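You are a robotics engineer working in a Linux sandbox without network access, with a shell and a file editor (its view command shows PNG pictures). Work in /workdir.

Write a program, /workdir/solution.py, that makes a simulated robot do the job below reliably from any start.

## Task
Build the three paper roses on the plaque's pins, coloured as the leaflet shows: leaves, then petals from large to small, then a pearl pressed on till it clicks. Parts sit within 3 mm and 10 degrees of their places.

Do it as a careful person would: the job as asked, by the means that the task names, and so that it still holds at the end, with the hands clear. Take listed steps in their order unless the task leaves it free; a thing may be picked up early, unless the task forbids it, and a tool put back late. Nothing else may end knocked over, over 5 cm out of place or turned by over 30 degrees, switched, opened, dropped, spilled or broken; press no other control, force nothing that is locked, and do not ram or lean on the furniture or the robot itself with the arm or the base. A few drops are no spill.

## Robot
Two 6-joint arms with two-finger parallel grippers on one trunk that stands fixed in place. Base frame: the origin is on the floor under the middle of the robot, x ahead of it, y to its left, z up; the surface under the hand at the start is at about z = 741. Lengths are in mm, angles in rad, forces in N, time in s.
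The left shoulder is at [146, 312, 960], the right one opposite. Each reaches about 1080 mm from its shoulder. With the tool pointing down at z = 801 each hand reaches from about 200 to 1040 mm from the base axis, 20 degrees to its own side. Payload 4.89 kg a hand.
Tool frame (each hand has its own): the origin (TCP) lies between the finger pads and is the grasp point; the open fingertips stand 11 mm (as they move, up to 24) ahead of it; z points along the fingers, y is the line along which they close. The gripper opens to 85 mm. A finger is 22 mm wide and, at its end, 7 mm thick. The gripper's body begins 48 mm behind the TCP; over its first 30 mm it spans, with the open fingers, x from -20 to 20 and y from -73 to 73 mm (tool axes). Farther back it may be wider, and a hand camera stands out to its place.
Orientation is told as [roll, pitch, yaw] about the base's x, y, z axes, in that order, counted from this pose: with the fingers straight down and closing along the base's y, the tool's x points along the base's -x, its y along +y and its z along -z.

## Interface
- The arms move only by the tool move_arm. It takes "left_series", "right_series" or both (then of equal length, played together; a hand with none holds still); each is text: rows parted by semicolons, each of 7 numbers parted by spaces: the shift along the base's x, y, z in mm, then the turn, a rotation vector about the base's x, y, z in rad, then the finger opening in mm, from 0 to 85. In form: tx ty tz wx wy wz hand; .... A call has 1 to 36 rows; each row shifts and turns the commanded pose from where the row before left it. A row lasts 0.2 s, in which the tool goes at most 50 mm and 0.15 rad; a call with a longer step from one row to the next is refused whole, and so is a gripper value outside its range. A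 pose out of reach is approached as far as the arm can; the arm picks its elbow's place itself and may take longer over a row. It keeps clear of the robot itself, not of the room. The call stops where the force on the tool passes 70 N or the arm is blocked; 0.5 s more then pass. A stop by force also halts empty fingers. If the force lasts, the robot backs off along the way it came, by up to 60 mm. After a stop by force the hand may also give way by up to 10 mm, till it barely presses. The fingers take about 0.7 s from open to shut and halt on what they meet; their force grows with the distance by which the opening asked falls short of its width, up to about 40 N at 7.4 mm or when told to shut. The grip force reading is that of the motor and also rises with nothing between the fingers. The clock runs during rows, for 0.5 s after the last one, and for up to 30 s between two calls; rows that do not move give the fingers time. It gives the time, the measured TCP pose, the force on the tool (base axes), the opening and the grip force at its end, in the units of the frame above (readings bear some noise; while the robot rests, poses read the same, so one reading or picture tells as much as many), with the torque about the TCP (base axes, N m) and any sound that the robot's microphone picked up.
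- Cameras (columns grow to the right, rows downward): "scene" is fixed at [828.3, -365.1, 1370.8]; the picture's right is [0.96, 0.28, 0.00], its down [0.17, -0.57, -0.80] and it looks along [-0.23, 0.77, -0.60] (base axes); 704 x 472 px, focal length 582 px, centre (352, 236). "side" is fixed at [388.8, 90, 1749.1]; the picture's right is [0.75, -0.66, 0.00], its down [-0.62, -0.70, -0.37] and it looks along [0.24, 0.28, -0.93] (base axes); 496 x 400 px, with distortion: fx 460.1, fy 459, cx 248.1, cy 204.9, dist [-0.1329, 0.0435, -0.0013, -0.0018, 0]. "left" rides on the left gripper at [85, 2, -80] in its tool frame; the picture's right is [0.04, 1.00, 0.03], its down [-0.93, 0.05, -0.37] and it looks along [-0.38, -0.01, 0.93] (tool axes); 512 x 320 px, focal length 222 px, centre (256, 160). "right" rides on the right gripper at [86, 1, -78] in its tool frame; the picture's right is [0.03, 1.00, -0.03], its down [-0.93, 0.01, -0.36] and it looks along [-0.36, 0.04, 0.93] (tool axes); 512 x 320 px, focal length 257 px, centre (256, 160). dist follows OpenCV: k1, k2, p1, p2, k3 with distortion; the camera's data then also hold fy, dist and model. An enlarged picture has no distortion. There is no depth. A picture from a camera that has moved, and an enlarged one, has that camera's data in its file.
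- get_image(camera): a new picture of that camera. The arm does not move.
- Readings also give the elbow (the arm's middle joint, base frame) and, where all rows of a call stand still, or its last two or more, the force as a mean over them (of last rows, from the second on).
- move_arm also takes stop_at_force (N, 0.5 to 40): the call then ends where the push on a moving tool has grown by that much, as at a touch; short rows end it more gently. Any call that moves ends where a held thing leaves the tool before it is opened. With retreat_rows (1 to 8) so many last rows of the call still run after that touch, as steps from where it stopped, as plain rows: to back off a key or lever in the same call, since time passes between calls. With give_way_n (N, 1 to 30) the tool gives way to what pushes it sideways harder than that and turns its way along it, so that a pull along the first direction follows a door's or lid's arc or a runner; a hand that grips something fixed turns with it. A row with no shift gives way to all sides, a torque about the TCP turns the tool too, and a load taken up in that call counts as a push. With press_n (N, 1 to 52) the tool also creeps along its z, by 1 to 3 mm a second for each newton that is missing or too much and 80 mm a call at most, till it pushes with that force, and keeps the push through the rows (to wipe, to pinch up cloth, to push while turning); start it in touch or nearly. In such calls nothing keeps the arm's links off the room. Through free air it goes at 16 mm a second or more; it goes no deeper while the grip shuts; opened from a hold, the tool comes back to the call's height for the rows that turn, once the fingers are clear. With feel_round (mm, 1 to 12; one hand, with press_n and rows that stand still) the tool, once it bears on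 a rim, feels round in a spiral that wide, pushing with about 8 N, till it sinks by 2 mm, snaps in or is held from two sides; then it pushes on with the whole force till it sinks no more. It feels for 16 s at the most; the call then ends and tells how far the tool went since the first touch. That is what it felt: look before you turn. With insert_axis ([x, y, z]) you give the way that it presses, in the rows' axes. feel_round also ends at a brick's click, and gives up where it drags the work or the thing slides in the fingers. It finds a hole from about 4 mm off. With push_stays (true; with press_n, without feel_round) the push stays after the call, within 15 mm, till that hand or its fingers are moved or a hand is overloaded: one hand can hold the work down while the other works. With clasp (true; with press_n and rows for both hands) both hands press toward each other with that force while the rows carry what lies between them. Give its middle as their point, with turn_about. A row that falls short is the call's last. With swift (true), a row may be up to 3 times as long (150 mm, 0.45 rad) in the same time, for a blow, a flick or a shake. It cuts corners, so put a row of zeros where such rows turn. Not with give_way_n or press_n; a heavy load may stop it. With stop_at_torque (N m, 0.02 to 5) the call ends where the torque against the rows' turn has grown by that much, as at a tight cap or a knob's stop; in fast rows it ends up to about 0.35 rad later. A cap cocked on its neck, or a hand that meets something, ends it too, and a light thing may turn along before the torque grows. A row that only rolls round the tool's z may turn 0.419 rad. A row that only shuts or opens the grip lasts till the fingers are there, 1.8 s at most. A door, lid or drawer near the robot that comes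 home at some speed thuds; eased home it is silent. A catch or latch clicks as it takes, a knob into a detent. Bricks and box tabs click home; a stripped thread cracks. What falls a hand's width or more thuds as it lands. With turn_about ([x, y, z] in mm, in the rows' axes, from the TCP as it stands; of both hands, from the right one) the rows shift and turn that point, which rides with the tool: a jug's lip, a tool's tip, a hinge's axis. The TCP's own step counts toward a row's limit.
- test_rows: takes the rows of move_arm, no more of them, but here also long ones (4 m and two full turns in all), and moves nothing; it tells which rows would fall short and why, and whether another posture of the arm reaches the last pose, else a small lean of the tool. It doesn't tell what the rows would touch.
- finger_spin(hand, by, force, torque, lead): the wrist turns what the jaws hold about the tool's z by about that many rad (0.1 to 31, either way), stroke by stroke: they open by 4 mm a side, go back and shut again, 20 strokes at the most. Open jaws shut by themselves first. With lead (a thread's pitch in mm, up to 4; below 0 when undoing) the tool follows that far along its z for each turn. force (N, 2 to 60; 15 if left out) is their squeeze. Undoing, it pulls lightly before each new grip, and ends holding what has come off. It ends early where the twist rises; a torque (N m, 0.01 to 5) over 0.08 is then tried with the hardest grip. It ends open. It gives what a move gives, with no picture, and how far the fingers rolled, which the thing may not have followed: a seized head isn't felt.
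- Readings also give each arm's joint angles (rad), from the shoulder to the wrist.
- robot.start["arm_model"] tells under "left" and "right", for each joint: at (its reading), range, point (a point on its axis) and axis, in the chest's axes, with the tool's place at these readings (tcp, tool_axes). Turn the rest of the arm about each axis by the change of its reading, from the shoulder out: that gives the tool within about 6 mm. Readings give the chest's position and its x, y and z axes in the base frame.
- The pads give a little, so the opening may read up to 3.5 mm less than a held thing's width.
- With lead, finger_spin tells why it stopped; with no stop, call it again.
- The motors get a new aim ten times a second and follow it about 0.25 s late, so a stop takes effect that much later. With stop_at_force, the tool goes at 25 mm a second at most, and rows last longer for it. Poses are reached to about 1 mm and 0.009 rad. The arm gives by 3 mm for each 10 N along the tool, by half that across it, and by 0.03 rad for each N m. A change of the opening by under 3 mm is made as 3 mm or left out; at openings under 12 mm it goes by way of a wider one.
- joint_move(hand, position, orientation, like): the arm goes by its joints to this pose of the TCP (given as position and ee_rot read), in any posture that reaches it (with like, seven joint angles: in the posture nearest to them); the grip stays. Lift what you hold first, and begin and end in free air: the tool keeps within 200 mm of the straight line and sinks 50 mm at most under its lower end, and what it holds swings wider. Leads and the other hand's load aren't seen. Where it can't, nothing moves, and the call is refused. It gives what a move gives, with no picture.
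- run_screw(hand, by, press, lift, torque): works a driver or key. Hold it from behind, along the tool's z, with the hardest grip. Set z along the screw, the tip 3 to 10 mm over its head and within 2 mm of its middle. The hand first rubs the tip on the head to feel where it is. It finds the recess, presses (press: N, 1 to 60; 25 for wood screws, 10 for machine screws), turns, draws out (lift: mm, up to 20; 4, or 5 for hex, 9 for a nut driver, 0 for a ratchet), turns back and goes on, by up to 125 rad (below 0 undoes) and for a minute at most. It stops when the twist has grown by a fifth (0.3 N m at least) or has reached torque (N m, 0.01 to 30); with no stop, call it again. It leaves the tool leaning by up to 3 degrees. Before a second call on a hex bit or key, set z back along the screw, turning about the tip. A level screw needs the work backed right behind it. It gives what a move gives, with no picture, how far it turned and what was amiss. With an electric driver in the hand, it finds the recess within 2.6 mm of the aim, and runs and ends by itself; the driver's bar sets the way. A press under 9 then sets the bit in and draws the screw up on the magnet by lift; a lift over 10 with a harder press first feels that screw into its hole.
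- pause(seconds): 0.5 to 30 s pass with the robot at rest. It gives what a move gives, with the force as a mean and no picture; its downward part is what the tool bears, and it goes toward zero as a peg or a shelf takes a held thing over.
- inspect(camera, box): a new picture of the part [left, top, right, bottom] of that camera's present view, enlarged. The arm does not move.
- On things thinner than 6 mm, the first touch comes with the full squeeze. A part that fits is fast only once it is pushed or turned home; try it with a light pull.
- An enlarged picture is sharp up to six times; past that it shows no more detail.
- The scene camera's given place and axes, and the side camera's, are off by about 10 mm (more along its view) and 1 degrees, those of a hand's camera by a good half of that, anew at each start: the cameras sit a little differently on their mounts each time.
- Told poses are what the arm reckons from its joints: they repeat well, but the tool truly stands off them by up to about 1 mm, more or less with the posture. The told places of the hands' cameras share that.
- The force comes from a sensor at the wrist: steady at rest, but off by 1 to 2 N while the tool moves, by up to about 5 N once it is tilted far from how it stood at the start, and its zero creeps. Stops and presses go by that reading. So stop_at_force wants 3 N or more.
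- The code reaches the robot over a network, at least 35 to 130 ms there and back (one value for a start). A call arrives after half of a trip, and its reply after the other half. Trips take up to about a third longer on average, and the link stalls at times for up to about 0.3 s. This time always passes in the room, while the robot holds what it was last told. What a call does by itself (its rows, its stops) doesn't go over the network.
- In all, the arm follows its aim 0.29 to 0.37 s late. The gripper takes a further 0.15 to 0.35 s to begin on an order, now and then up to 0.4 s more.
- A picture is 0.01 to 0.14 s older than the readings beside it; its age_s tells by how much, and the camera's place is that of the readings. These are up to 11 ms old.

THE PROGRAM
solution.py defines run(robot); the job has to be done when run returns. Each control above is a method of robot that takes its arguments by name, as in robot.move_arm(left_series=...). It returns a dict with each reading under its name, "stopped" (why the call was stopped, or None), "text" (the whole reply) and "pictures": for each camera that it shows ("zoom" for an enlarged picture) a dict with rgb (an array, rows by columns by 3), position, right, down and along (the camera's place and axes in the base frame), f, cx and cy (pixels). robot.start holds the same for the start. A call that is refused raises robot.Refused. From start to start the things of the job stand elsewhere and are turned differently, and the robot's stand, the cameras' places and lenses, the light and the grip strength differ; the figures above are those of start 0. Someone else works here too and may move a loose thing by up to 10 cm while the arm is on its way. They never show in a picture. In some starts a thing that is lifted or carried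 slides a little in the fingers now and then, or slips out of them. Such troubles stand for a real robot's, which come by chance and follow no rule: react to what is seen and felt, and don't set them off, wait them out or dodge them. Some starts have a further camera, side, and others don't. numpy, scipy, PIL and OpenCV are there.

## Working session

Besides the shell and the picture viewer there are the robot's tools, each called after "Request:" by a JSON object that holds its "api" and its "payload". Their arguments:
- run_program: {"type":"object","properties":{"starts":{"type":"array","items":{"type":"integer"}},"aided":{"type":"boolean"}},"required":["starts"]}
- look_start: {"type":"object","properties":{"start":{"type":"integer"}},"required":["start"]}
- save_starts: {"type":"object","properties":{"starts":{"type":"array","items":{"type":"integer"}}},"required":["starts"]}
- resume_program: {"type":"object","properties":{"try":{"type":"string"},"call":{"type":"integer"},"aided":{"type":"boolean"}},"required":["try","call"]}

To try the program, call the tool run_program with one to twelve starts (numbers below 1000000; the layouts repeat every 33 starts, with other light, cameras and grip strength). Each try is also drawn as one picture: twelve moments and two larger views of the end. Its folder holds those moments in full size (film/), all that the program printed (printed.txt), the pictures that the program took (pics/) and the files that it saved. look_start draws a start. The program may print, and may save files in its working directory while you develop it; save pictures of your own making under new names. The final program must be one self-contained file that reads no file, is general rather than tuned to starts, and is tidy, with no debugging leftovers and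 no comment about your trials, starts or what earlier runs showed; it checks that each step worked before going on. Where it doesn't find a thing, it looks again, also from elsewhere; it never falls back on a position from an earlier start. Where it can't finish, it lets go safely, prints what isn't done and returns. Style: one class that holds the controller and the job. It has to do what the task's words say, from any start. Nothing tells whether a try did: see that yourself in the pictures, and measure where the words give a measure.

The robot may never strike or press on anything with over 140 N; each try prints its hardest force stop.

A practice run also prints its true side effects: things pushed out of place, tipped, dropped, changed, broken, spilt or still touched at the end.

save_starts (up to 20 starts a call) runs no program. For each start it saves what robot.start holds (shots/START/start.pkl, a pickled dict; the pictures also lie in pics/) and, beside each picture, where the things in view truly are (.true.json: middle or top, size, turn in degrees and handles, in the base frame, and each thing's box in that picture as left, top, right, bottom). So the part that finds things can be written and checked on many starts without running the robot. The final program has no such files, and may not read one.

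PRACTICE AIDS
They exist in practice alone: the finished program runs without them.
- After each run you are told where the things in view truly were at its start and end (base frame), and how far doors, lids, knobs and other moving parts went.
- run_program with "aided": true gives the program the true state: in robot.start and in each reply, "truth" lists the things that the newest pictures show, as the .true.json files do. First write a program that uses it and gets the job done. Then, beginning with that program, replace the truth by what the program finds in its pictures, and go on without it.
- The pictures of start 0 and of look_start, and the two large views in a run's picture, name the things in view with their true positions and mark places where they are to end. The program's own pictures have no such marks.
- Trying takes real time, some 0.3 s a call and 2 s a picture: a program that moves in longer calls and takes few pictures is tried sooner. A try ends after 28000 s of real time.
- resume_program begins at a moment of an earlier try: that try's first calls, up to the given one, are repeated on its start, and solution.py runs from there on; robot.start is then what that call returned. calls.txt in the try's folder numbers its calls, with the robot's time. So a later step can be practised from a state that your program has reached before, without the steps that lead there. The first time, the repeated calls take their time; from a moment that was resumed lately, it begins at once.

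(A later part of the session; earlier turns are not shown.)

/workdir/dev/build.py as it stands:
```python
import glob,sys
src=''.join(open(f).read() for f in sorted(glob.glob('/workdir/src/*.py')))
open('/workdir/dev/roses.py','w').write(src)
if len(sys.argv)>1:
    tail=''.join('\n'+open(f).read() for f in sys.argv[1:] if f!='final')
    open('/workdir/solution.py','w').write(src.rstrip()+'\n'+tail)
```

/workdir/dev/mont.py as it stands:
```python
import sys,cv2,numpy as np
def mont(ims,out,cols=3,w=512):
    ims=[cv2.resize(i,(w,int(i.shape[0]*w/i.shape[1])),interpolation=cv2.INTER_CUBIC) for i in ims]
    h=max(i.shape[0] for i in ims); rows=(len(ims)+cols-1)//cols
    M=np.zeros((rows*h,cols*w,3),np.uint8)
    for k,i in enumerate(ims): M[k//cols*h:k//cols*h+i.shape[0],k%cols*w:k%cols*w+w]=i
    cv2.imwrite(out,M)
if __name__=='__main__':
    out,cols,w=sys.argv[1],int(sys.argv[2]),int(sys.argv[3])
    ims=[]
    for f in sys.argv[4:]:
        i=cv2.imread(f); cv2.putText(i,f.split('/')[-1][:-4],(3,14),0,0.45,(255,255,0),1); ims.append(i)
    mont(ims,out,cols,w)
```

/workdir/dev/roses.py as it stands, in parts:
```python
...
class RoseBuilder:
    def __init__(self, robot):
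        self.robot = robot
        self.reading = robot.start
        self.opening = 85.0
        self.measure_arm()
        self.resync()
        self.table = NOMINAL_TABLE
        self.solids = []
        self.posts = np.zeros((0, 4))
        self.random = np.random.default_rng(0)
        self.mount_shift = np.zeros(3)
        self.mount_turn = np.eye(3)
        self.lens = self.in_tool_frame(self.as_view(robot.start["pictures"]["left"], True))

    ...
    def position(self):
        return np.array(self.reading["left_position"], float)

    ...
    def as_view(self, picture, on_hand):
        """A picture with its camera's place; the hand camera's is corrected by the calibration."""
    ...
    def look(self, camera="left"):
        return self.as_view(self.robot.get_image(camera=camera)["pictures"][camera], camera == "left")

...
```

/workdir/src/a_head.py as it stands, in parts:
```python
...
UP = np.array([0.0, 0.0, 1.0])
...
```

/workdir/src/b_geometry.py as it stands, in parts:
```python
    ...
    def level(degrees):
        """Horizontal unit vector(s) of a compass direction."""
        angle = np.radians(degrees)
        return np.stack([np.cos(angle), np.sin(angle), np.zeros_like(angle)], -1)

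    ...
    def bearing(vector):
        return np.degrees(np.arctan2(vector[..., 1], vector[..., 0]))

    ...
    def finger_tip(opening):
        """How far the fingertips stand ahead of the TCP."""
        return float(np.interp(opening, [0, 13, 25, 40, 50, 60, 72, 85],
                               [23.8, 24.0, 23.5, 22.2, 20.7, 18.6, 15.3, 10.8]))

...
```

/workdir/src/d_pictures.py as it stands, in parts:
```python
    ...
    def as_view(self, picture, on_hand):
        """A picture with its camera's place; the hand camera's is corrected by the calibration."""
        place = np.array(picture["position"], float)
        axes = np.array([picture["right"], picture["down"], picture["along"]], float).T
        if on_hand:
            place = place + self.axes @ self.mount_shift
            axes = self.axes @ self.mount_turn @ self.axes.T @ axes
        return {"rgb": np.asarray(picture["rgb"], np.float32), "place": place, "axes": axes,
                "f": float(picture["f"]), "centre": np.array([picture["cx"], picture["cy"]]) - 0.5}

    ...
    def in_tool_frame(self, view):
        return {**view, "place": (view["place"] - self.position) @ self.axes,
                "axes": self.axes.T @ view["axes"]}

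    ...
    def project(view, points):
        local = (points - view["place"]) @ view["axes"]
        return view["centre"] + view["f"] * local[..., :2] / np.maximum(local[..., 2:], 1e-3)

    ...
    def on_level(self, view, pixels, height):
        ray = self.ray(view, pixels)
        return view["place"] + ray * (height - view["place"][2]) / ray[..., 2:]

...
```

Request:
{"api": "run_program", "payload": {"starts": [1,3,7,16], "aided": true}}

```text
start 1: the program ran to its end; ended at 135 s after 120 calls; force stops 0; side effects: none; picture: runs/018_start1/film.png
truly, at the start (base frame, mm): leaf ring middle [877.0, -17.0, 746.0], turned -114.0 degrees; leaf ring middle [646.0, 48.0, 746.0], turned 96.0 degrees; leaf ring middle [678.0, 459.0, 746.0], turned 152.0 degrees; large petal cup middle [808.0, 275.0, 748.0], turned 62.0 degrees; large petal cup middle [540.0, 288.0, 748.0], turned -36.0 degrees; large petal cup middle [751.0, -16.0, 748.0], turned 111.0 degrees; medium petal cup middle [547.0, -14.0, 748.0], turned -56.0 degrees; medium petal cup middle [599.0, 236.0, 748.0], turned 41.0 degrees; medium petal cup middle [552.0, 150.0, 748.0], turned 81.0 degrees; small petal cup middle [867.0, 154.0, 748.0], turned 166.0 degrees; small petal cup middle [854.0, 368.0, 748.0], turned 115.0 degrees; small petal cup middle [485.0, 194.0, 748.0], turned -147.0 degrees; pearl stud middle [813.0, 157.0, 748.0], turned 28.0 degrees; pearl stud middle [897.0, 254.0, 748.0], turned 48.0 degrees; pearl stud middle [845.0, 77.0, 748.0], turned 105.0 degrees; street lamp middle [563.0, -161.0, 791.0], turned -124.0 degrees
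truly, at the end (base frame, mm): leaf ring middle [877.0, -17.0, 746.0], turned -114.0 degrees; leaf ring middle [646.0, 48.0, 746.0], turned 96.0 degrees; leaf ring middle [678.0, 459.0, 746.0], turned 152.0 degrees; large petal cup middle [808.0, 275.0, 748.0], turned 62.0 degrees; large petal cup middle [540.0, 288.0, 748.0], turned -36.0 degrees; large petal cup middle [751.0, -16.0, 748.0], turned 111.0 degrees; medium petal cup middle [547.0, -14.0, 748.0], turned -56.0 degrees; medium petal cup middle [599.0, 236.0, 748.0], turned 41.0 degrees; medium petal cup middle [552.0, 150.0, 748.0], turned 81.0 degrees; small petal cup middle [867.0, 154.0, 748.0], turned 166.0 degrees; small petal cup middle [854.0, 368.0, 748.0], turned 115.0 degrees; small petal cup middle [485.0, 194.0, 748.0], turned -147.0 degrees; pearl stud middle [813.0, 157.0, 748.0], turned 28.0 degrees; pearl stud middle [897.0, 254.0, 748.0], turned 48.0 degrees; pearl stud middle [845.0, 77.0, 748.0], turned 105.0 degrees; door plaque middle [704.0, 234.0, 763.0], turned -98.0 degrees

start 3: the program ran to its end; ended at 127 s after 115 calls; force stops 0; side effects: none; picture: runs/018_start3/film.png
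truly, at the start (base frame, mm): leaf ring middle [405.0, 283.0, 739.0], turned -43.0 degrees; leaf ring middle [584.0, 549.0, 739.0], turned -93.0 degrees; leaf ring middle [359.0, 439.0, 739.0], turned -136.0 degrees; large petal cup middle [787.0, 300.0, 740.0], turned 92.0 degrees; large petal cup middle [443.0, 398.0, 740.0], turned -44.0 degrees; large petal cup middle [708.0, 299.0, 740.0], turned -144.0 degrees; medium petal cup middle [671.0, 534.0, 740.0], turned -166.0 degrees; medium petal cup middle [718.0, 468.0, 740.0], turned 140.0 degrees; medium petal cup middle [617.0, 34.0, 740.0], turned -100.0 degrees; small petal cup middle [511.0, 463.0, 741.0], turned -26.0 degrees; small petal cup middle [725.0, 186.0, 741.0], turned -10.0 degrees; small petal cup middle [397.0, 169.0, 741.0], turned 37.0 degrees; pearl stud middle [532.0, 66.0, 740.0], turned 158.0 degrees; pearl stud middle [791.0, 168.0, 740.0], turned 147.0 degrees; pearl stud middle [709.0, 62.0, 740.0], turned 18.0 degrees; short shop wall middle [610.0, -55.0, 776.0], turned -93.0 degrees
truly, at the end (base frame, mm): leaf ring middle [405.0, 283.0, 739.0], turned -43.0 degrees; leaf ring middle [584.0, 549.0, 739.0], turned -93.0 degrees; leaf ring middle [359.0, 439.0, 739.0], turned -136.0 degrees; large petal cup middle [787.0, 300.0, 740.0], turned 92.0 degrees; large petal cup middle [443.0, 398.0, 740.0], turned -44.0 degrees; large petal cup middle [708.0, 299.0, 740.0], turned -144.0 degrees; medium petal cup middle [671.0, 534.0, 740.0], turned -166.0 degrees; medium petal cup middle [718.0, 468.0, 740.0], turned 140.0 degrees; medium petal cup middle [617.0, 34.0, 740.0], turned -100.0 degrees; small petal cup middle [511.0, 463.0, 741.0], turned -26.0 degrees; small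 petal cup middle [725.0, 186.0, 741.0], turned -10.0 degrees; small petal cup middle [397.0, 169.0, 741.0], turned 37.0 degrees; pearl stud middle [532.0, 66.0, 740.0], turned 158.0 degrees; pearl stud middle [791.0, 168.0, 740.0], turned 147.0 degrees; pearl stud middle [709.0, 62.0, 740.0], turned 18.0 degrees; door plaque middle [564.0, 312.0, 756.0], turned -89.0 degrees

start 7: the program ran to its end; ended at 136 s after 120 calls; force stops 0; side effects: none; picture: runs/018_start7/film.png
truly, at the start (base frame, mm): leaf ring middle [956.0, 123.0, 744.0], turned -152.0 degrees; leaf ring middle [596.0, 202.0, 744.0], turned 122.0 degrees; leaf ring middle [663.0, 244.0, 744.0], turned 7.0 degrees; large petal cup middle [613.0, 344.0, 745.0], turned -6.0 degrees; large petal cup middle [601.0, 513.0, 745.0], turned -139.0 degrees; large petal cup middle [646.0, 565.0, 745.0], turned 136.0 degrees; medium petal cup middle [903.0, 209.0, 746.0], turned -96.0 degrees; medium petal cup middle [923.0, 276.0, 746.0], turned -171.0 degrees; medium petal cup middle [655.0, 653.0, 746.0], turned 60.0 degrees; small petal cup middle [886.0, 457.0, 746.0], turned -42.0 degrees; small petal cup middle [722.0, 187.0, 746.0], turned -178.0 degrees; small petal cup middle [911.0, 656.0, 746.0], turned -100.0 degrees; pearl stud middle [837.0, 590.0, 745.0], turned 90.0 degrees; pearl stud middle [852.0, 425.0, 745.0], turned -6.0 degrees; pearl stud middle [940.0, 396.0, 745.0], turned 165.0 degrees; short shop wall middle [745.0, 35.0, 783.0], turned -42.0 degrees
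truly, at the end (base frame, mm): leaf ring middle [956.0, 123.0, 744.0], turned -152.0 degrees; leaf ring middle [596.0, 202.0, 744.0], turned 122.0 degrees; leaf ring middle [663.0, 244.0, 744.0], turned 7.0 degrees; large petal cup middle [613.0, 344.0, 745.0], turned -6.0 degrees; large petal cup middle [601.0, 513.0, 745.0], turned -139.0 degrees; large petal cup middle [646.0, 565.0, 745.0], turned 136.0 degrees; medium petal cup middle [903.0, 209.0, 746.0], turned -96.0 degrees; medium petal cup middle [923.0, 276.0, 746.0], turned -171.0 degrees; medium petal cup middle [655.0, 653.0, 746.0], turned 60.0 degrees; small petal cup middle [886.0, 457.0, 746.0], turned -42.0 degrees; small petal cup middle [722.0, 187.0, 746.0], turned -178.0 degrees; small petal cup middle [911.0, 656.0, 746.0], turned -100.0 degrees; pearl stud middle [837.0, 590.0, 745.0], turned 90.0 degrees; pearl stud middle [852.0, 425.0, 745.0], turned -6.0 degrees; pearl stud middle [940.0, 396.0, 745.0], turned 165.0 degrees; door plaque middle [751.0, 416.0, 760.0], turned -90.0 degrees

start 16: the program ran to its end; ended at 147 s after 121 calls; force stops 0; side effects: none; picture: runs/018_start16/film.png
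truly, at the start (base frame, mm): leaf ring middle [1013.0, 319.0, 735.0], turned 80.0 degrees; leaf ring middle [975.0, 113.0, 735.0], turned -137.0 degrees; leaf ring middle [893.0, 62.0, 735.0], turned 19.0 degrees; large petal cup middle [787.0, 325.0, 737.0], turned 6.0 degrees; large petal cup middle [860.0, 276.0, 737.0], turned 55.0 degrees; large petal cup middle [597.0, -4.0, 737.0], turned 6.0 degrees; medium petal cup middle [900.0, -83.0, 737.0], turned -172.0 degrees; medium petal cup middle [901.0, 339.0, 737.0], turned 119.0 degrees; medium petal cup middle [928.0, 179.0, 737.0], turned -147.0 degrees; small petal cup middle [612.0, 262.0, 737.0], turned 178.0 degrees; small petal cup middle [867.0, -37.0, 737.0], turned 28.0 degrees; small petal cup middle [647.0, 175.0, 737.0], turned -107.0 degrees; pearl stud middle [907.0, -142.0, 737.0], turned 161.0 degrees; pearl stud middle [1024.0, 213.0, 737.0], turned -120.0 degrees; pearl stud middle [740.0, -45.0, 737.0], turned 151.0 degrees; street lamp middle [633.0, -203.0, 782.0], turned -139.0 degrees
truly, at the end (base frame, mm): leaf ring middle [1013.0, 319.0, 735.0], turned 80.0 degrees; leaf ring middle [975.0, 113.0, 735.0], turned -137.0 degrees; leaf ring middle [893.0, 62.0, 735.0], turned 19.0 degrees; large petal cup middle [787.0, 325.0, 737.0], turned 6.0 degrees; large petal cup middle [860.0, 276.0, 737.0], turned 55.0 degrees; large petal cup middle [597.0, -4.0, 737.0], turned 6.0 degrees; medium petal cup middle [900.0, -83.0, 737.0], turned -172.0 degrees; medium petal cup middle [901.0, 339.0, 737.0], turned 119.0 degrees; medium petal cup middle [928.0, 179.0, 737.0], turned -147.0 degrees; small petal cup middle [612.0, 262.0, 737.0], turned 178.0 degrees; small petal cup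 middle [867.0, -37.0, 737.0], turned 28.0 degrees; small petal cup middle [647.0, 175.0, 737.0], turned -107.0 degrees; pearl stud middle [907.0, -142.0, 737.0], turned 161.0 degrees; pearl stud middle [1024.0, 213.0, 737.0], turned -120.0 degrees; pearl stud middle [740.0, -45.0, 737.0], turned 151.0 degrees; door plaque middle [744.0, 124.0, 752.0], turned -103.0 degrees
```

```bash
cd /workdir && cat runs/018_start16/log.txt | cut -c1-200; cat > dev/ld.py <<'E'
import sys,pickle,glob,time,cv2,numpy as np
sys.path.insert(0,'/workdir/dev')
from roses import *
from mont import mont
np.set_printoptions(suppress=True,linewidth=200,precision=2)
class F: pass
def load(d):
    out=[]
    with open(d+'/rec.pkl','rb') as f:
        while True:
            try: out.append(pickle.load(f))
            except EOFError: break
    return out
class Run:
    def __init__(s,d):
        s.d=d; s.rec=load(d); r=F(); r.start=s.rec[0][3]; s.b=RoseBuilder(r); s.pics=[]; rd=r.start; s.T={}
        for i,(name,tag,kw,rep) in enumerate(s.rec):
            if 'left_position' in rep: rd=rep
            for t in rep.get('truth') or []: s.T[(t['name'],tuple(t['centre']))]=t
            if name in('get_image','inspect'): s.pics.append((tag,kw['camera'],list(rep['pictures'].values())[0],rd,rep.get('truth'),i))
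    def view(s,p):
        s.b.reading=p[3]; v=s.b.as_view(p[2],p[1]=='left'); v['rd']=p[3]; v['tag']=p[0]; v['truth']=p[4]; v['n']=p[5]; return v
    def views(s,pre): return [s.view(p) for p in s.pics if p[0].startswith(pre)]
def bgr(v,txt=None):
    a=v['rgb'] if isinstance(v,dict) else v
    if a.ndim==2: a=np.dstack([a]*3)
    i=np.clip(a[...,::-1],0,255).astype(np.uint8).copy()
    txt=txt or (isinstance(v,dict) and '%d %s'%(v['n'],v['tag']))
    if txt: cv2.putText(i,txt,(3,14),0,0.5,(255,255,0),1)
    return i
E
python3 - <<'E'
import sys; sys.path.insert(0,'/workdir/dev')
from ld import *
R=Run('/workdir/runs/018_start7')
ims=[bgr(v) for v in R.views('fing')]+[bgr(R.views('st%d_0'%k)[0]) for k in range(4)]+[bgr(v) for v in R.views('leaflet')+R.views('tile')+R.views('pin')[:2]]
mont(ims,'/tmp/m1.png',5,400)
E
```

```text
station 0 0 180
station 1 0 180
station 2 0 25
station 3 0 30
tile0 [882.57 -93.42 741.  ] [ 800.34 -102.74 1003.15   10.     19.  ] [-0.74 -0.46  0.05]
tile1 [922.47  82.1  741.  ] [ 863.04   76.8  1009.36   10.     14.  ] [-0.54  0.1  -0.26]
tile2 [962.36 257.63 741.  ] [ 908.33  232.32 1009.36   30.     14.  ] [-1.13 -0.12 -0.26]
tile3 [786.83 297.52 741.  ] [ 732.8   272.21 1009.36   30.     14.  ] [-1.6  -0.31 -0.66]
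tile4 [611.31 337.41 741.  ] [ 557.28  312.1  1009.36   30.     14.  ] [-1.48  0.1  -0.96]
tile5 [571.42 161.89 741.  ] [ 517.39  136.58 1009.36   30.     14.  ] [-1.49  0.02  0.14]
tile6 [531.53 -13.64 741.  ] [ 477.5   -38.94 1009.36   30.     14.  ] [-1.5  -0.26 -0.26]
tile7 [707.05 -53.53 741.  ] [ 653.02  -78.84 1009.36   30.     14.  ] [-0.92  0.14 -0.46]
tile8 [746.94 121.99 741.  ] [ 692.91   96.69 1009.36   30.     14.  ] [-1.31 -0.29 -0.06]
pin1_0 [-1.49 -0.19 -0.62] [ 0.51 -0.39 -0.32] [-0.19  0.51  0.18] [-0.19  0.41  0.08]
pin1_1 [-1.55 -0.33 -0.97] [-0.15 -0.03  0.23] [-0.15 -0.03  0.23] [ 0.85 -0.03  0.13]
pin0_0 [-1.45 -0.27 -0.72] [ 0.15 -0.27  0.08] [ 0.25 -0.27  0.18] [0.35 0.63 0.38]
pin0_1 [-1.7  -0.31 -0.67] [ 0.7   0.09 -0.17] [-0.4  -0.01  0.73] [-0.4  -0.01 -0.47]
pin-1_0 [-1.4  -0.16 -0.32] [-0.6  -0.26  0.08] [ 0.5  -0.26 -0.12] [ 0.6   0.84 -0.12]
pin-1_1 [-1.65  0.3  -0.87] [ 0.55 -0.5   0.63] [-0.65  0.4   0.33] [ 0.55 -0.7  -0.67]
pin-1_2 [-1.3  -0.16 -0.02] [-0.5  -0.36 -0.42] [ 0.6   0.84 -0.62] [-0.3  -0.46  0.58]
pin-1_3 [-2.    0.48  0.08] [ 0.2  -0.62 -0.02] [ 0.1   0.58 -0.32] [-0.1  -0.22 -0.12]
pin-1_4 [-0.24 -0.26  0.58] [-0.24 -0.26 -0.02] [-0.24 -0.26  0.08] [-0.24 -0.26  0.08]
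pin-1_5 [-0.84 -0.56  0.33] [0.26 0.44 0.63] [ 0.36 -0.76 -0.47] [-0.74  0.64 -0.37]
stopped in row 12 (left hand): the force on the tool changed by as much as was asked; the commanded pose now lies on the row's line, as far along as the tool got [711.53  94.63 741.39] [1.7, -0.2, 2.8
stopped in row 8 (left hand): the force on the tool changed by as much as was asked; the commanded pose now lies on the row's line, as far along as the tool got [711.76  94.69 741.49] [2.0, -0.4, 2.5]
stopped in row 15 (left hand): the force on the tool changed by as much as was asked; the commanded pose now lies on the row's line, as far along as the tool got [711.83  96.03 741.49] [1.3, -0.1, 2.1
[{'name': 'door plaque', 'centre': [744.0, 124.0, 752.0], 'size': [225.0, 88.0, 42.0], 'yaw': -103.0, 'tilt': 0, 'foot_top_z': [731.0, 773.0]}]
```

View /tmp/m1.png

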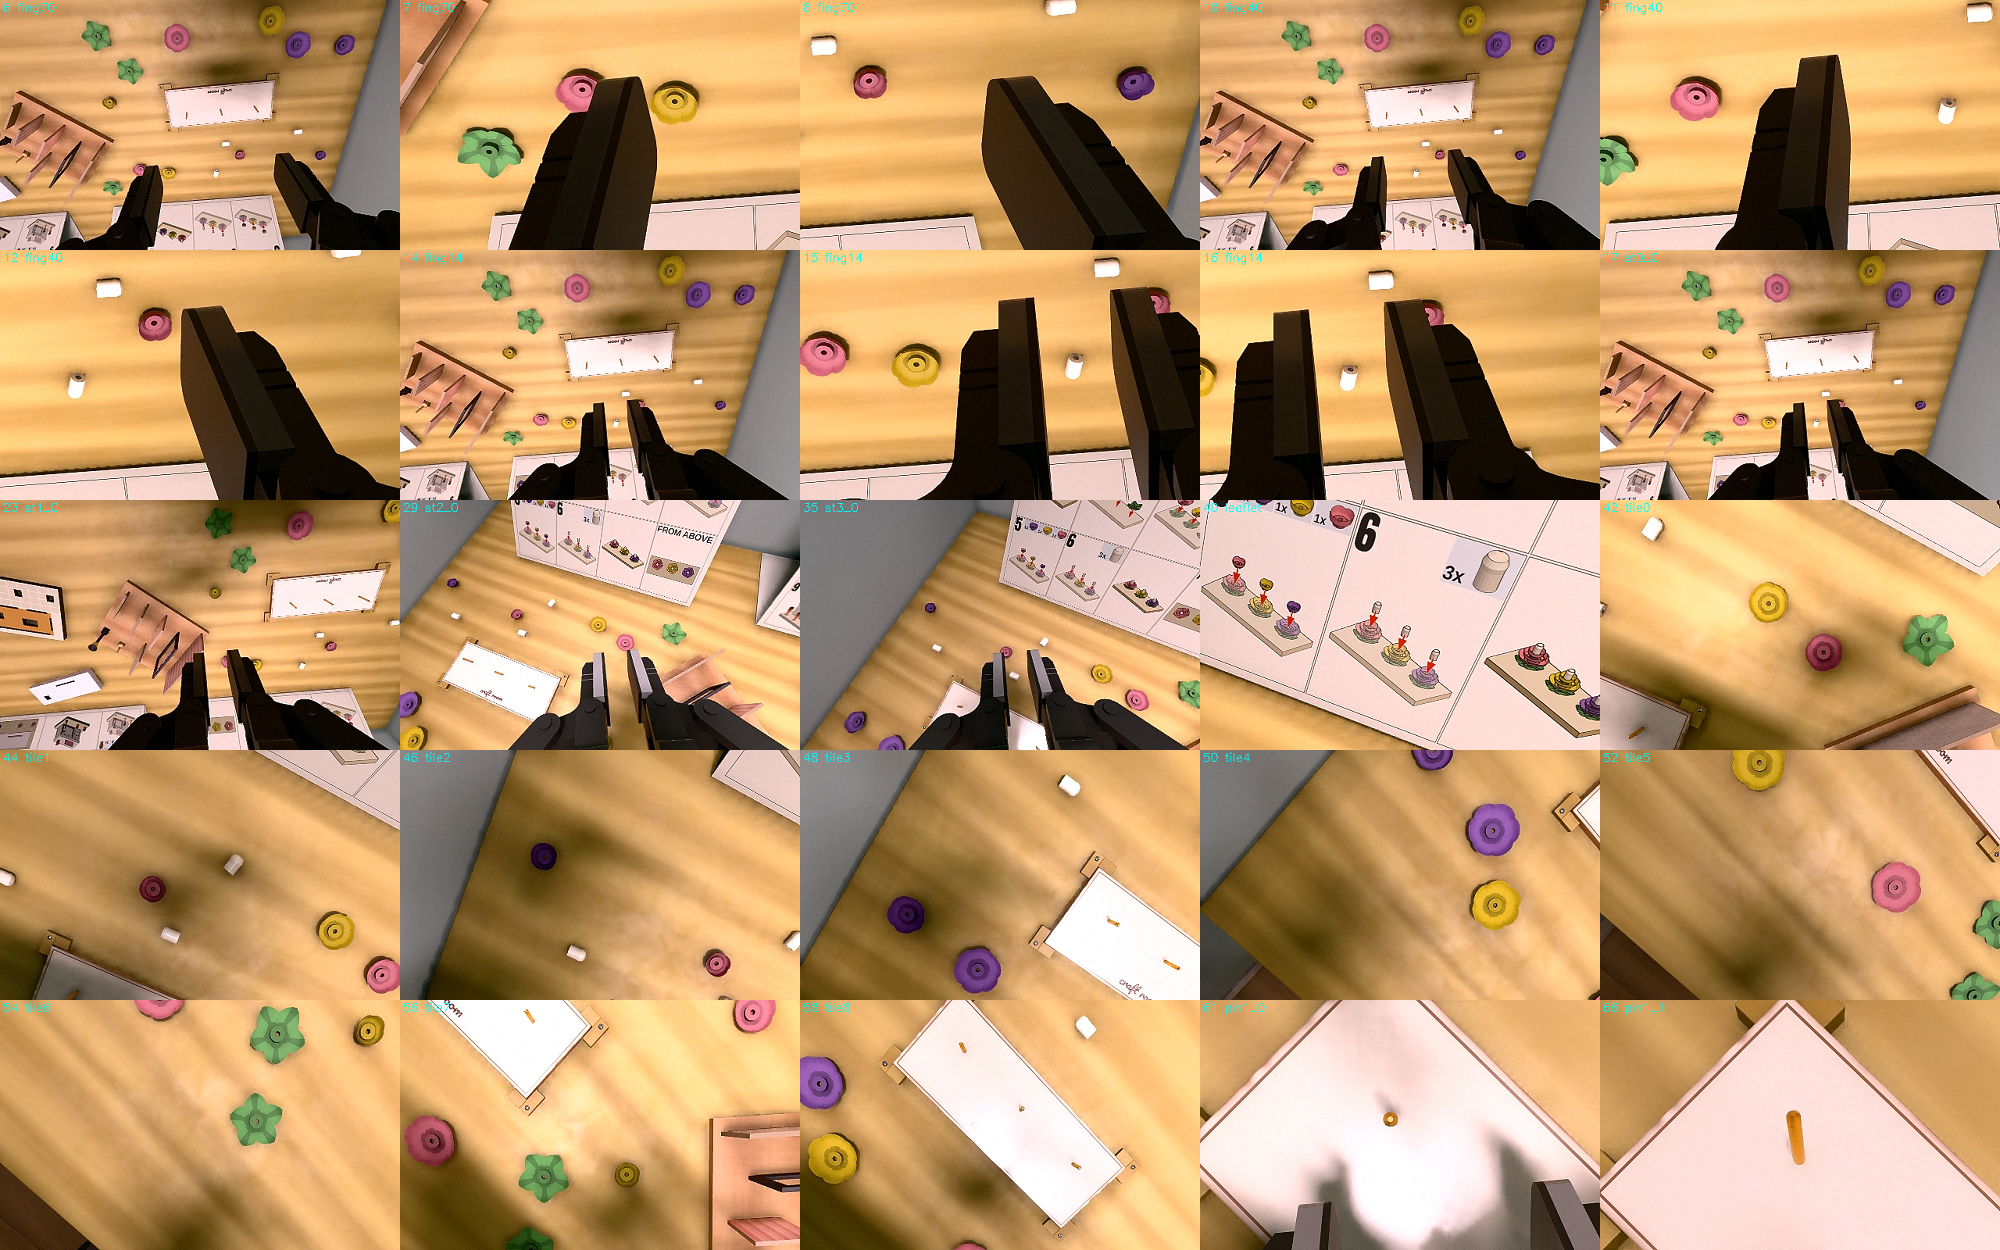

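```bash
cd /workdir && cat >> src/d_pictures.py <<'E'
    @staticmethod
    def edges(rgb, blur):
        """Complex picture: about 1 in size on sharp edges, its angle twice that of their normal."""
        smooth = cv2.GaussianBlur(np.sqrt(rgb + 6), (0, 0), blur)
        slope = np.gradient(smooth, axis=1) + 1j * np.gradient(smooth, axis=0)
        power = (abs(slope) ** 2).sum(2)
        floor = 2 * np.median(power) + (0.04 / blur) ** 2
        return (slope ** 2).sum(2) / (cv2.GaussianBlur(power, (0, 0), 2.5 * blur) + floor) / 3

    @staticmethod
    def outline_scores(edges, lines):
        """How well polylines (pixels from their anchor) lie on edges, with the anchor at each pixel."""
        points = np.concatenate(lines)
        tangent = np.concatenate([np.gradient(line, axis=0) for line in lines]) @ [1, 1j]
        weight = -(tangent / abs(tangent)) ** 2 / len(points)
        half = int(abs(points).max()) + 2
        kernel = np.zeros((2 * half + 1, 2 * half + 1), np.complex64)
        for corner in ((0, 0), (0, 1), (1, 0), (1, 1)):
            cell = np.floor(points).astype(int) + corner
            np.add.at(kernel, (cell[:, 1] + half, cell[:, 0] + half),
                      weight * np.prod(1 - abs(points - cell), 1))
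        return sum(cv2.filter2D(part(edges).astype(np.float32), -1, part(kernel),
                                borderType=cv2.BORDER_CONSTANT) for part in (np.real, np.imag))

    def match(self, view, anchor, shape, reach, blur=1.0):
        """Slide a shape (polylines, mm from the anchor) over a picture, by at most reach mm.

        Returns the best score and the pixel at which the anchor then lies.
        """
        if blur not in view["edges"]:
            view["edges"][blur] = self.edges(view["rgb"], blur)
        middle = self.project(view, anchor)
        lines = [self.project(view, anchor + line) - middle for line in shape]
        scores = self.outline_scores(view["edges"][blur], lines)
        rows, columns = np.indices(scores.shape)
        limit = reach * view["f"] / ((anchor - view["place"]) @ view["axes"][:, 2])
        allowed = np.where(np.hypot(columns - middle[0], rows - middle[1]) <= limit, scores, -1)
        row, column = np.unravel_index(allowed.argmax(), scores.shape)
        around = cv2.getRectSubPix(scores, (3, 3), (float(column), float(row)))
        finer = [(a - c) / min(2 * (a - 2 * b + c), -1e-6) for a, b, c in (around[1], around[:, 1])]
        return allowed[row, column], np.array([column, row]) + np.clip(finer, -0.5, 0.5)

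    def circle(self, radius, height=0.0):
        return radius * self.level(np.linspace(0, 360, 72, endpoint=False)) + height * UP

E
sed -i 's/"centre": np.array(\[picture\["cx"\], picture\["cy"\]\]) - 0.5}/"centre": np.array([picture["cx"], picture["cy"]]) - 0.5,\n                "edges": {}}/' src/d_pictures.py
python3 dev/build.py && cat > /tmp/t2.py <<'E'
import sys; sys.path.insert(0,'/workdir/dev')
from ld import *
ims=[]
def shape(side,th=7.0,w=22):
    P=np.array([[0,side*th,-5],[0,side*th,0],[0,0,0],[-w,0,0],[-w,0,-14]],float)
    return [np.linspace(a,b,22)[2:-2] for a,b in zip(P,P[1:])]
for s in (1,3,7,16):
    R=Run(f'/workdir/runs/018_start{s}'); b=R.b
    for g in (70,40,14):
        V=R.views('fing%d'%g)[1:]
        for side,v in zip((-1,1),V):
            t=b.in_tool_frame(v); o=v['rd']['left_opening']
            A=np.array([11,side*o/2,b.finger_tip(o)])
            res=[(*b.match(t,A,shape(side,th,w),14,1.2),th,w) for th in np.arange(6,8.1,.25) for w in (18,19,20,21,22,23,24)]
            sc,px,th,w=max(res,key=lambda r:r[0]); print(s,g,o,side,round(sc,2),th,w,(px-b.project(t,A))/t['f']*120)
            im=bgr(v)
            for l in shape(side,th,w):
                for p in b.project(t,A+l)-b.project(t,A)+px: cv2.circle(im,tuple(np.round(p).astype(int)),1,(0,255,0),-1)
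            if s in(3,16): ims.append(im)
mont(ims,'/tmp/m1.png',4,480)
E
python3 /tmp/t2.py
```

```text
1 70 70.6 -1 0.69 7.0 20 [6.98 0.21]
1 70 70.6 1 0.76 8.0 18 [ 3.58 -0.88]
1 40 40.3 -1 0.75 6.5 21 [5.77 0.27]
1 40 40.3 1 0.97 7.75 18 [ 4.31 -0.46]
1 14 14.4 -1 0.69 6.0 18 [-0.77  5.68]
1 14 14.4 1 0.9 7.25 18 [ 4.75 -0.28]
3 70 70.3 -1 0.8 6.5 18 [ 3.44 -2.78]
3 70 70.3 1 0.57 6.5 18 [-5.18 -2.6 ]
3 40 40.3 -1 0.86 6.25 18 [ 1.32 -2.13]
3 40 40.3 1 0.78 6.25 18 [-3.07 -2.16]
3 14 14.5 -1 0.89 6.0 22 [-0.15 -1.97]
3 14 14.5 1 0.69 6.0 18 [-1.65 -1.96]
7 70 70.4 -1 0.81 7.25 19 [ 4.49 -2.26]
7 70 70.4 1 0.88 8.0 19 [ 1.78 -2.06]
7 40 40.5 -1 0.9 6.75 19 [ 3.74 -2.01]
7 40 40.5 1 0.96 7.5 19 [ 2.33 -1.85]
7 14 14.5 -1 0.81 6.5 18 [ 3.29 -1.95]
7 14 14.5 1 0.76 7.0 18 [ 2.68 -1.88]
16 70 70.6 -1 0.74 8.0 19 [0.1  1.97]
16 70 70.6 1 0.75 7.5 19 [-1.91  2.04]
16 40 40.3 -1 0.81 7.5 19 [-0.46  2.05]
16 40 40.3 1 0.73 7.0 19 [-1.17  2.09]
16 14 14.4 -1 0.74 7.0 19 [-0.82  2.03]
16 14 14.4 1 0.8 6.25 24 [-0.83  2.02]
```

View /tmp/m1.png

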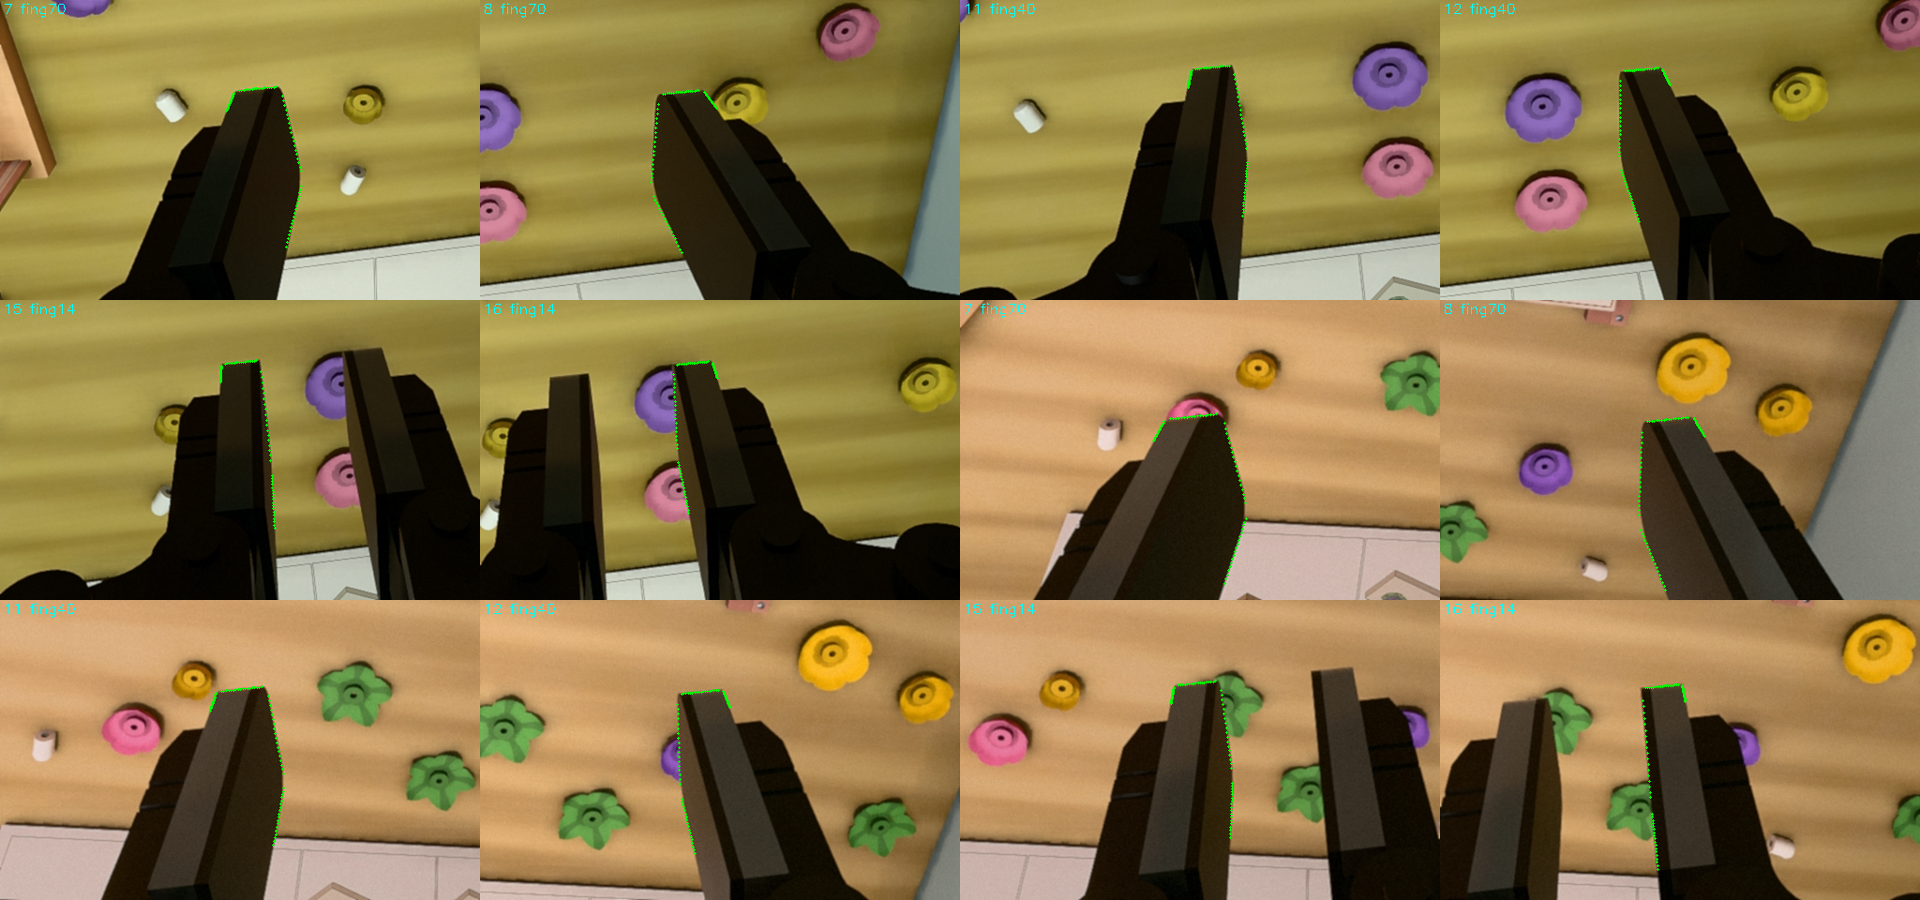

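```bash
cd /workdir && cat > /tmp/t3.py <<'E'
import sys; sys.path.insert(0,'/workdir/dev')
from ld import *
ims=[]
def pin_shape(b,v,P,r=1.6):
    away=(P-v['place']); side=b.level(b.bearing(away)+90)*r; n=int(np.clip(np.hypot(*away[:2])/-away[2]*100,0,30))
    sh=[b.circle(r)]
    if n>2: sh+=[np.linspace(s*side,s*side-20*UP,n) for s in(-1,1)]
    return sh
def shape(side,th=6.9,w=19):
    P=np.array([[1,side*th,-5],[0,side*th,0],[0,0,0],[-w,0,0]],float)
    return [np.linspace(a,b,22)[2:-2] for a,b in zip(P,P[1:])]
for s in (1,3,7,16):
    R=Run(f'/workdir/runs/018_start{s}'); b=R.b
    pl=[t for t in R.T.values() if 'plaque' in t['name']][0]; d=pl['yaw']+180; U,V=b.level(d-90),b.level(d)
    pins={k:np.array([*pl['centre'][:2],pl['foot_top_z'][1]-1.5])+9.5*U+68*k*V for k in(-1,0,1)}
    obs=[]
    for v in R.views('pin'):
        k=int(v['tag'][3:].split('_')[0]); P=pins[k]
        for it in range(2):
            res=[(*b.match(v,P,pin_shape(b,v,P,r),14),r) for r in (1.4,1.5,1.6,1.7)]; sc,px,r=max(res,key=lambda r:r[0]); P=b.on_level(v,px,P[2])
        b.reading=v['rd']; obs.append((k,b.in_tool_frame(v),b.position,b.axes,px,v['tag'],sc,r))
        im=bgr(v)
        for l in pin_shape(b,v,P,r):
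            for p in b.project(v,P+l)[::6]: im[int(round(p[1])),int(round(p[0]))]=(255,0,0)
        x,y=px.astype(int); 
        if s in(3,16): ims.append(im[y-40:y+40,x-40:x+40])
    def res(x):
        T=Rotation.from_rotvec(x[3:6]).as_matrix(); out=[x[:3]/5,x[3:6]/0.01]
        for k,t,p,A,px,*_ in obs:
            c={**t,'place':t['place']+x[:3],'axes':T@t['axes']}; L=(pins[k]+x[9+3*k:12+3*k]-p)@A
            out.append((b.project(c,L)-px)/c['f']*np.linalg.norm(L-c['place'])/0.2)
        return np.concatenate(out)
    o=least_squares(res,np.zeros(15),loss='soft_l1'); x=o.x
    print(s,pl['size'],'shift',x[:3],'turn',np.degrees(x[3:6]),'sd',np.sqrt(np.diag(np.linalg.inv(o.jac.T@o.jac)))[:6]*[1,1,1,57,57,57],'\n  pins',x[6:],'\n  res',o.fun[6:]*0.2,'\n  ',[(round(float(q[6]),2),q[7]) for q in obs])
    b.mount_shift=x[:3]; b.mount_turn=Rotation.from_rotvec(x[3:6]).as_matrix()
    for g in (70,40,14):
        for side,v in zip((-1,1),R.views('fing%d'%g)[1:]):
            t=b.in_tool_frame(v); o=v['rd']['left_opening']
            A=np.array([9.5,side*o/2,b.finger_tip(o)])
            rs=[(*b.match(t,A,shape(side,th),5,1.2),th) for th in np.arange(6,8.1,.2)]
            sc,px,th=max(rs,key=lambda r:r[0]); print('   ',o,side,round(sc,2),round(th,1),(px-b.project(t,A))/t['f']*120,end='')
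        print()
mont(ims,'/tmp/m1.png',10,160)
E
python3 /tmp/t3.py
```

```text
1 [224.0, 88.0, 42.0] shift [-0.31 -5.31 -0.42] turn [-0.54 -0.07  0.77] sd [2.54 0.33 4.33 0.13 0.1  0.1 ] 
  pins [-0.08 -4.42 -4.54 -0.05  0.04 -3.84  0.08  4.5  -3.96] 
  res [-0.01  0.    0.01 -0.   -0.05  0.    0.05 -0.   -0.03 -0.03 -0.02 -0.08  0.02  0.   -0.01  0.09  0.01 -0.05  0.02  0.08] 
   [(0.56, 1.7), (0.57, 1.7), (0.71, 1.7), (0.57, 1.7), (0.58, 1.7), (0.58, 1.7), (0.56, 1.7), (0.59, 1.7), (0.56, 1.7), (0.56, 1.7)]
    70.6 -1 0.85 7.2 [ 1.11 -0.39]    70.6 1 0.83 7.8 [-1.64 -0.15]
    40.3 -1 0.84 6.8 [ 0.42 -0.06]    40.3 1 0.87 7.4 [-0.78 -0.05]
    14.4 -1 0.73 7.0 [ 0.59 -0.14]    14.4 1 0.96 7.0 [-0.38 -0.07]
3 [233.0, 91.0, 44.0] shift [-1.25  1.35 -0.76] turn [-0.06 -0.53  0.76] sd [2.59 0.38 4.43 0.13 0.11 0.13] 
  pins [  0.27  -7.08 -15.01   0.18   0.04 -14.67   0.25   7.46 -14.37] 
  res [-0.1   0.01  0.09 -0.01 -0.08  0.01  0.07 -0.01  0.04  0.15 -0.14  0.01 -0.01  0.02  0.11 -0.09 -0.01 -0.07] 
   [(0.53, 1.7), (0.58, 1.7), (0.64, 1.7), (0.56, 1.7), (0.61, 1.7), (0.54, 1.7), (0.58, 1.7), (0.47, 1.7), (0.55, 1.7)]
    70.3 -1 0.75 6.4 [ 3.73 -1.73]    70.3 1 0.57 6.8 [-4.52 -0.71]
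    40.3 -1 0.8 6.2 [ 1.76 -0.99]    40.3 1 0.81 6.4 [-2.44 -0.45]
    14.5 -1 0.84 6.0 [ 0.44 -0.73]    14.5 1 0.77 6.0 [-1.03 -0.54]
7 [223.0, 87.0, 42.0] shift [-1.18 -3.13 -1.42] turn [ 0.08 -0.53  0.13] sd [2.66 0.36 4.54 0.13 0.11 0.11] 
  pins [-1.04 -3.77 -3.63 -0.55  0.39 -3.69 -0.06  4.29 -3.5 ] 
  res [ 0.04 -0.   -0.04  0.    0.05 -0.   -0.05  0.    0.09 -0.17  0.02 -0.06  0.    0.02 -0.15  0.11 -0.08  0.03  0.08  0.05] 
   [(0.64, 1.7), (0.59, 1.7), (0.69, 1.7), (0.56, 1.7), (0.56, 1.7), (0.57, 1.7), (0.61, 1.7), (0.63, 1.7), (0.56, 1.7), (0.57, 1.7)]
    70.4 -1 0.8 7.2 [ 0.83 -0.15]    70.4 1 0.82 7.8 [-1.04  0.14]
    40.5 -1 0.92 7.0 [0.51 0.03]    40.5 1 0.91 7.2 [-0.54  0.13]
    14.5 -1 0.93 6.6 [0.16 0.05]    14.5 1 0.62 6.8 [-0.25  0.14]
16 [225.0, 88.0, 42.0] shift [0.4  1.91 0.39] turn [ 0.28 -0.24  0.35] sd [2.52 0.35 4.29 0.13 0.1  0.1 ] 
  pins [-0.74 -4.8  -3.69  0.16 -0.24 -2.77  1.03  3.95 -2.78] 
  res [-0.03  0.    0.03 -0.   -0.01  0.    0.01 -0.   -0.04  0.06 -0.06 -0.02 -0.02  0.01  0.11 -0.01 -0.   -0.07  0.03  0.02] 
   [(0.55, 1.7), (0.51, 1.6), (0.62, 1.7), (0.5, 1.7), (0.65, 1.7), (0.5, 1.7), (0.65, 1.7), (0.59, 1.7), (0.63, 1.7), (0.49, 1.7)]
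    70.6 -1 0.69 7.6 [0.76 0.36]    70.6 1 0.75 7.4 [-0.92  0.64]
    40.3 -1 0.8 7.2 [0.25 0.54]    40.3 1 0.69 6.8 [-0.17  0.65]
    14.4 -1 0.71 6.8 [-0.04  0.59]    14.4 1 0.81 6.4 [-0.02  0.61]
```

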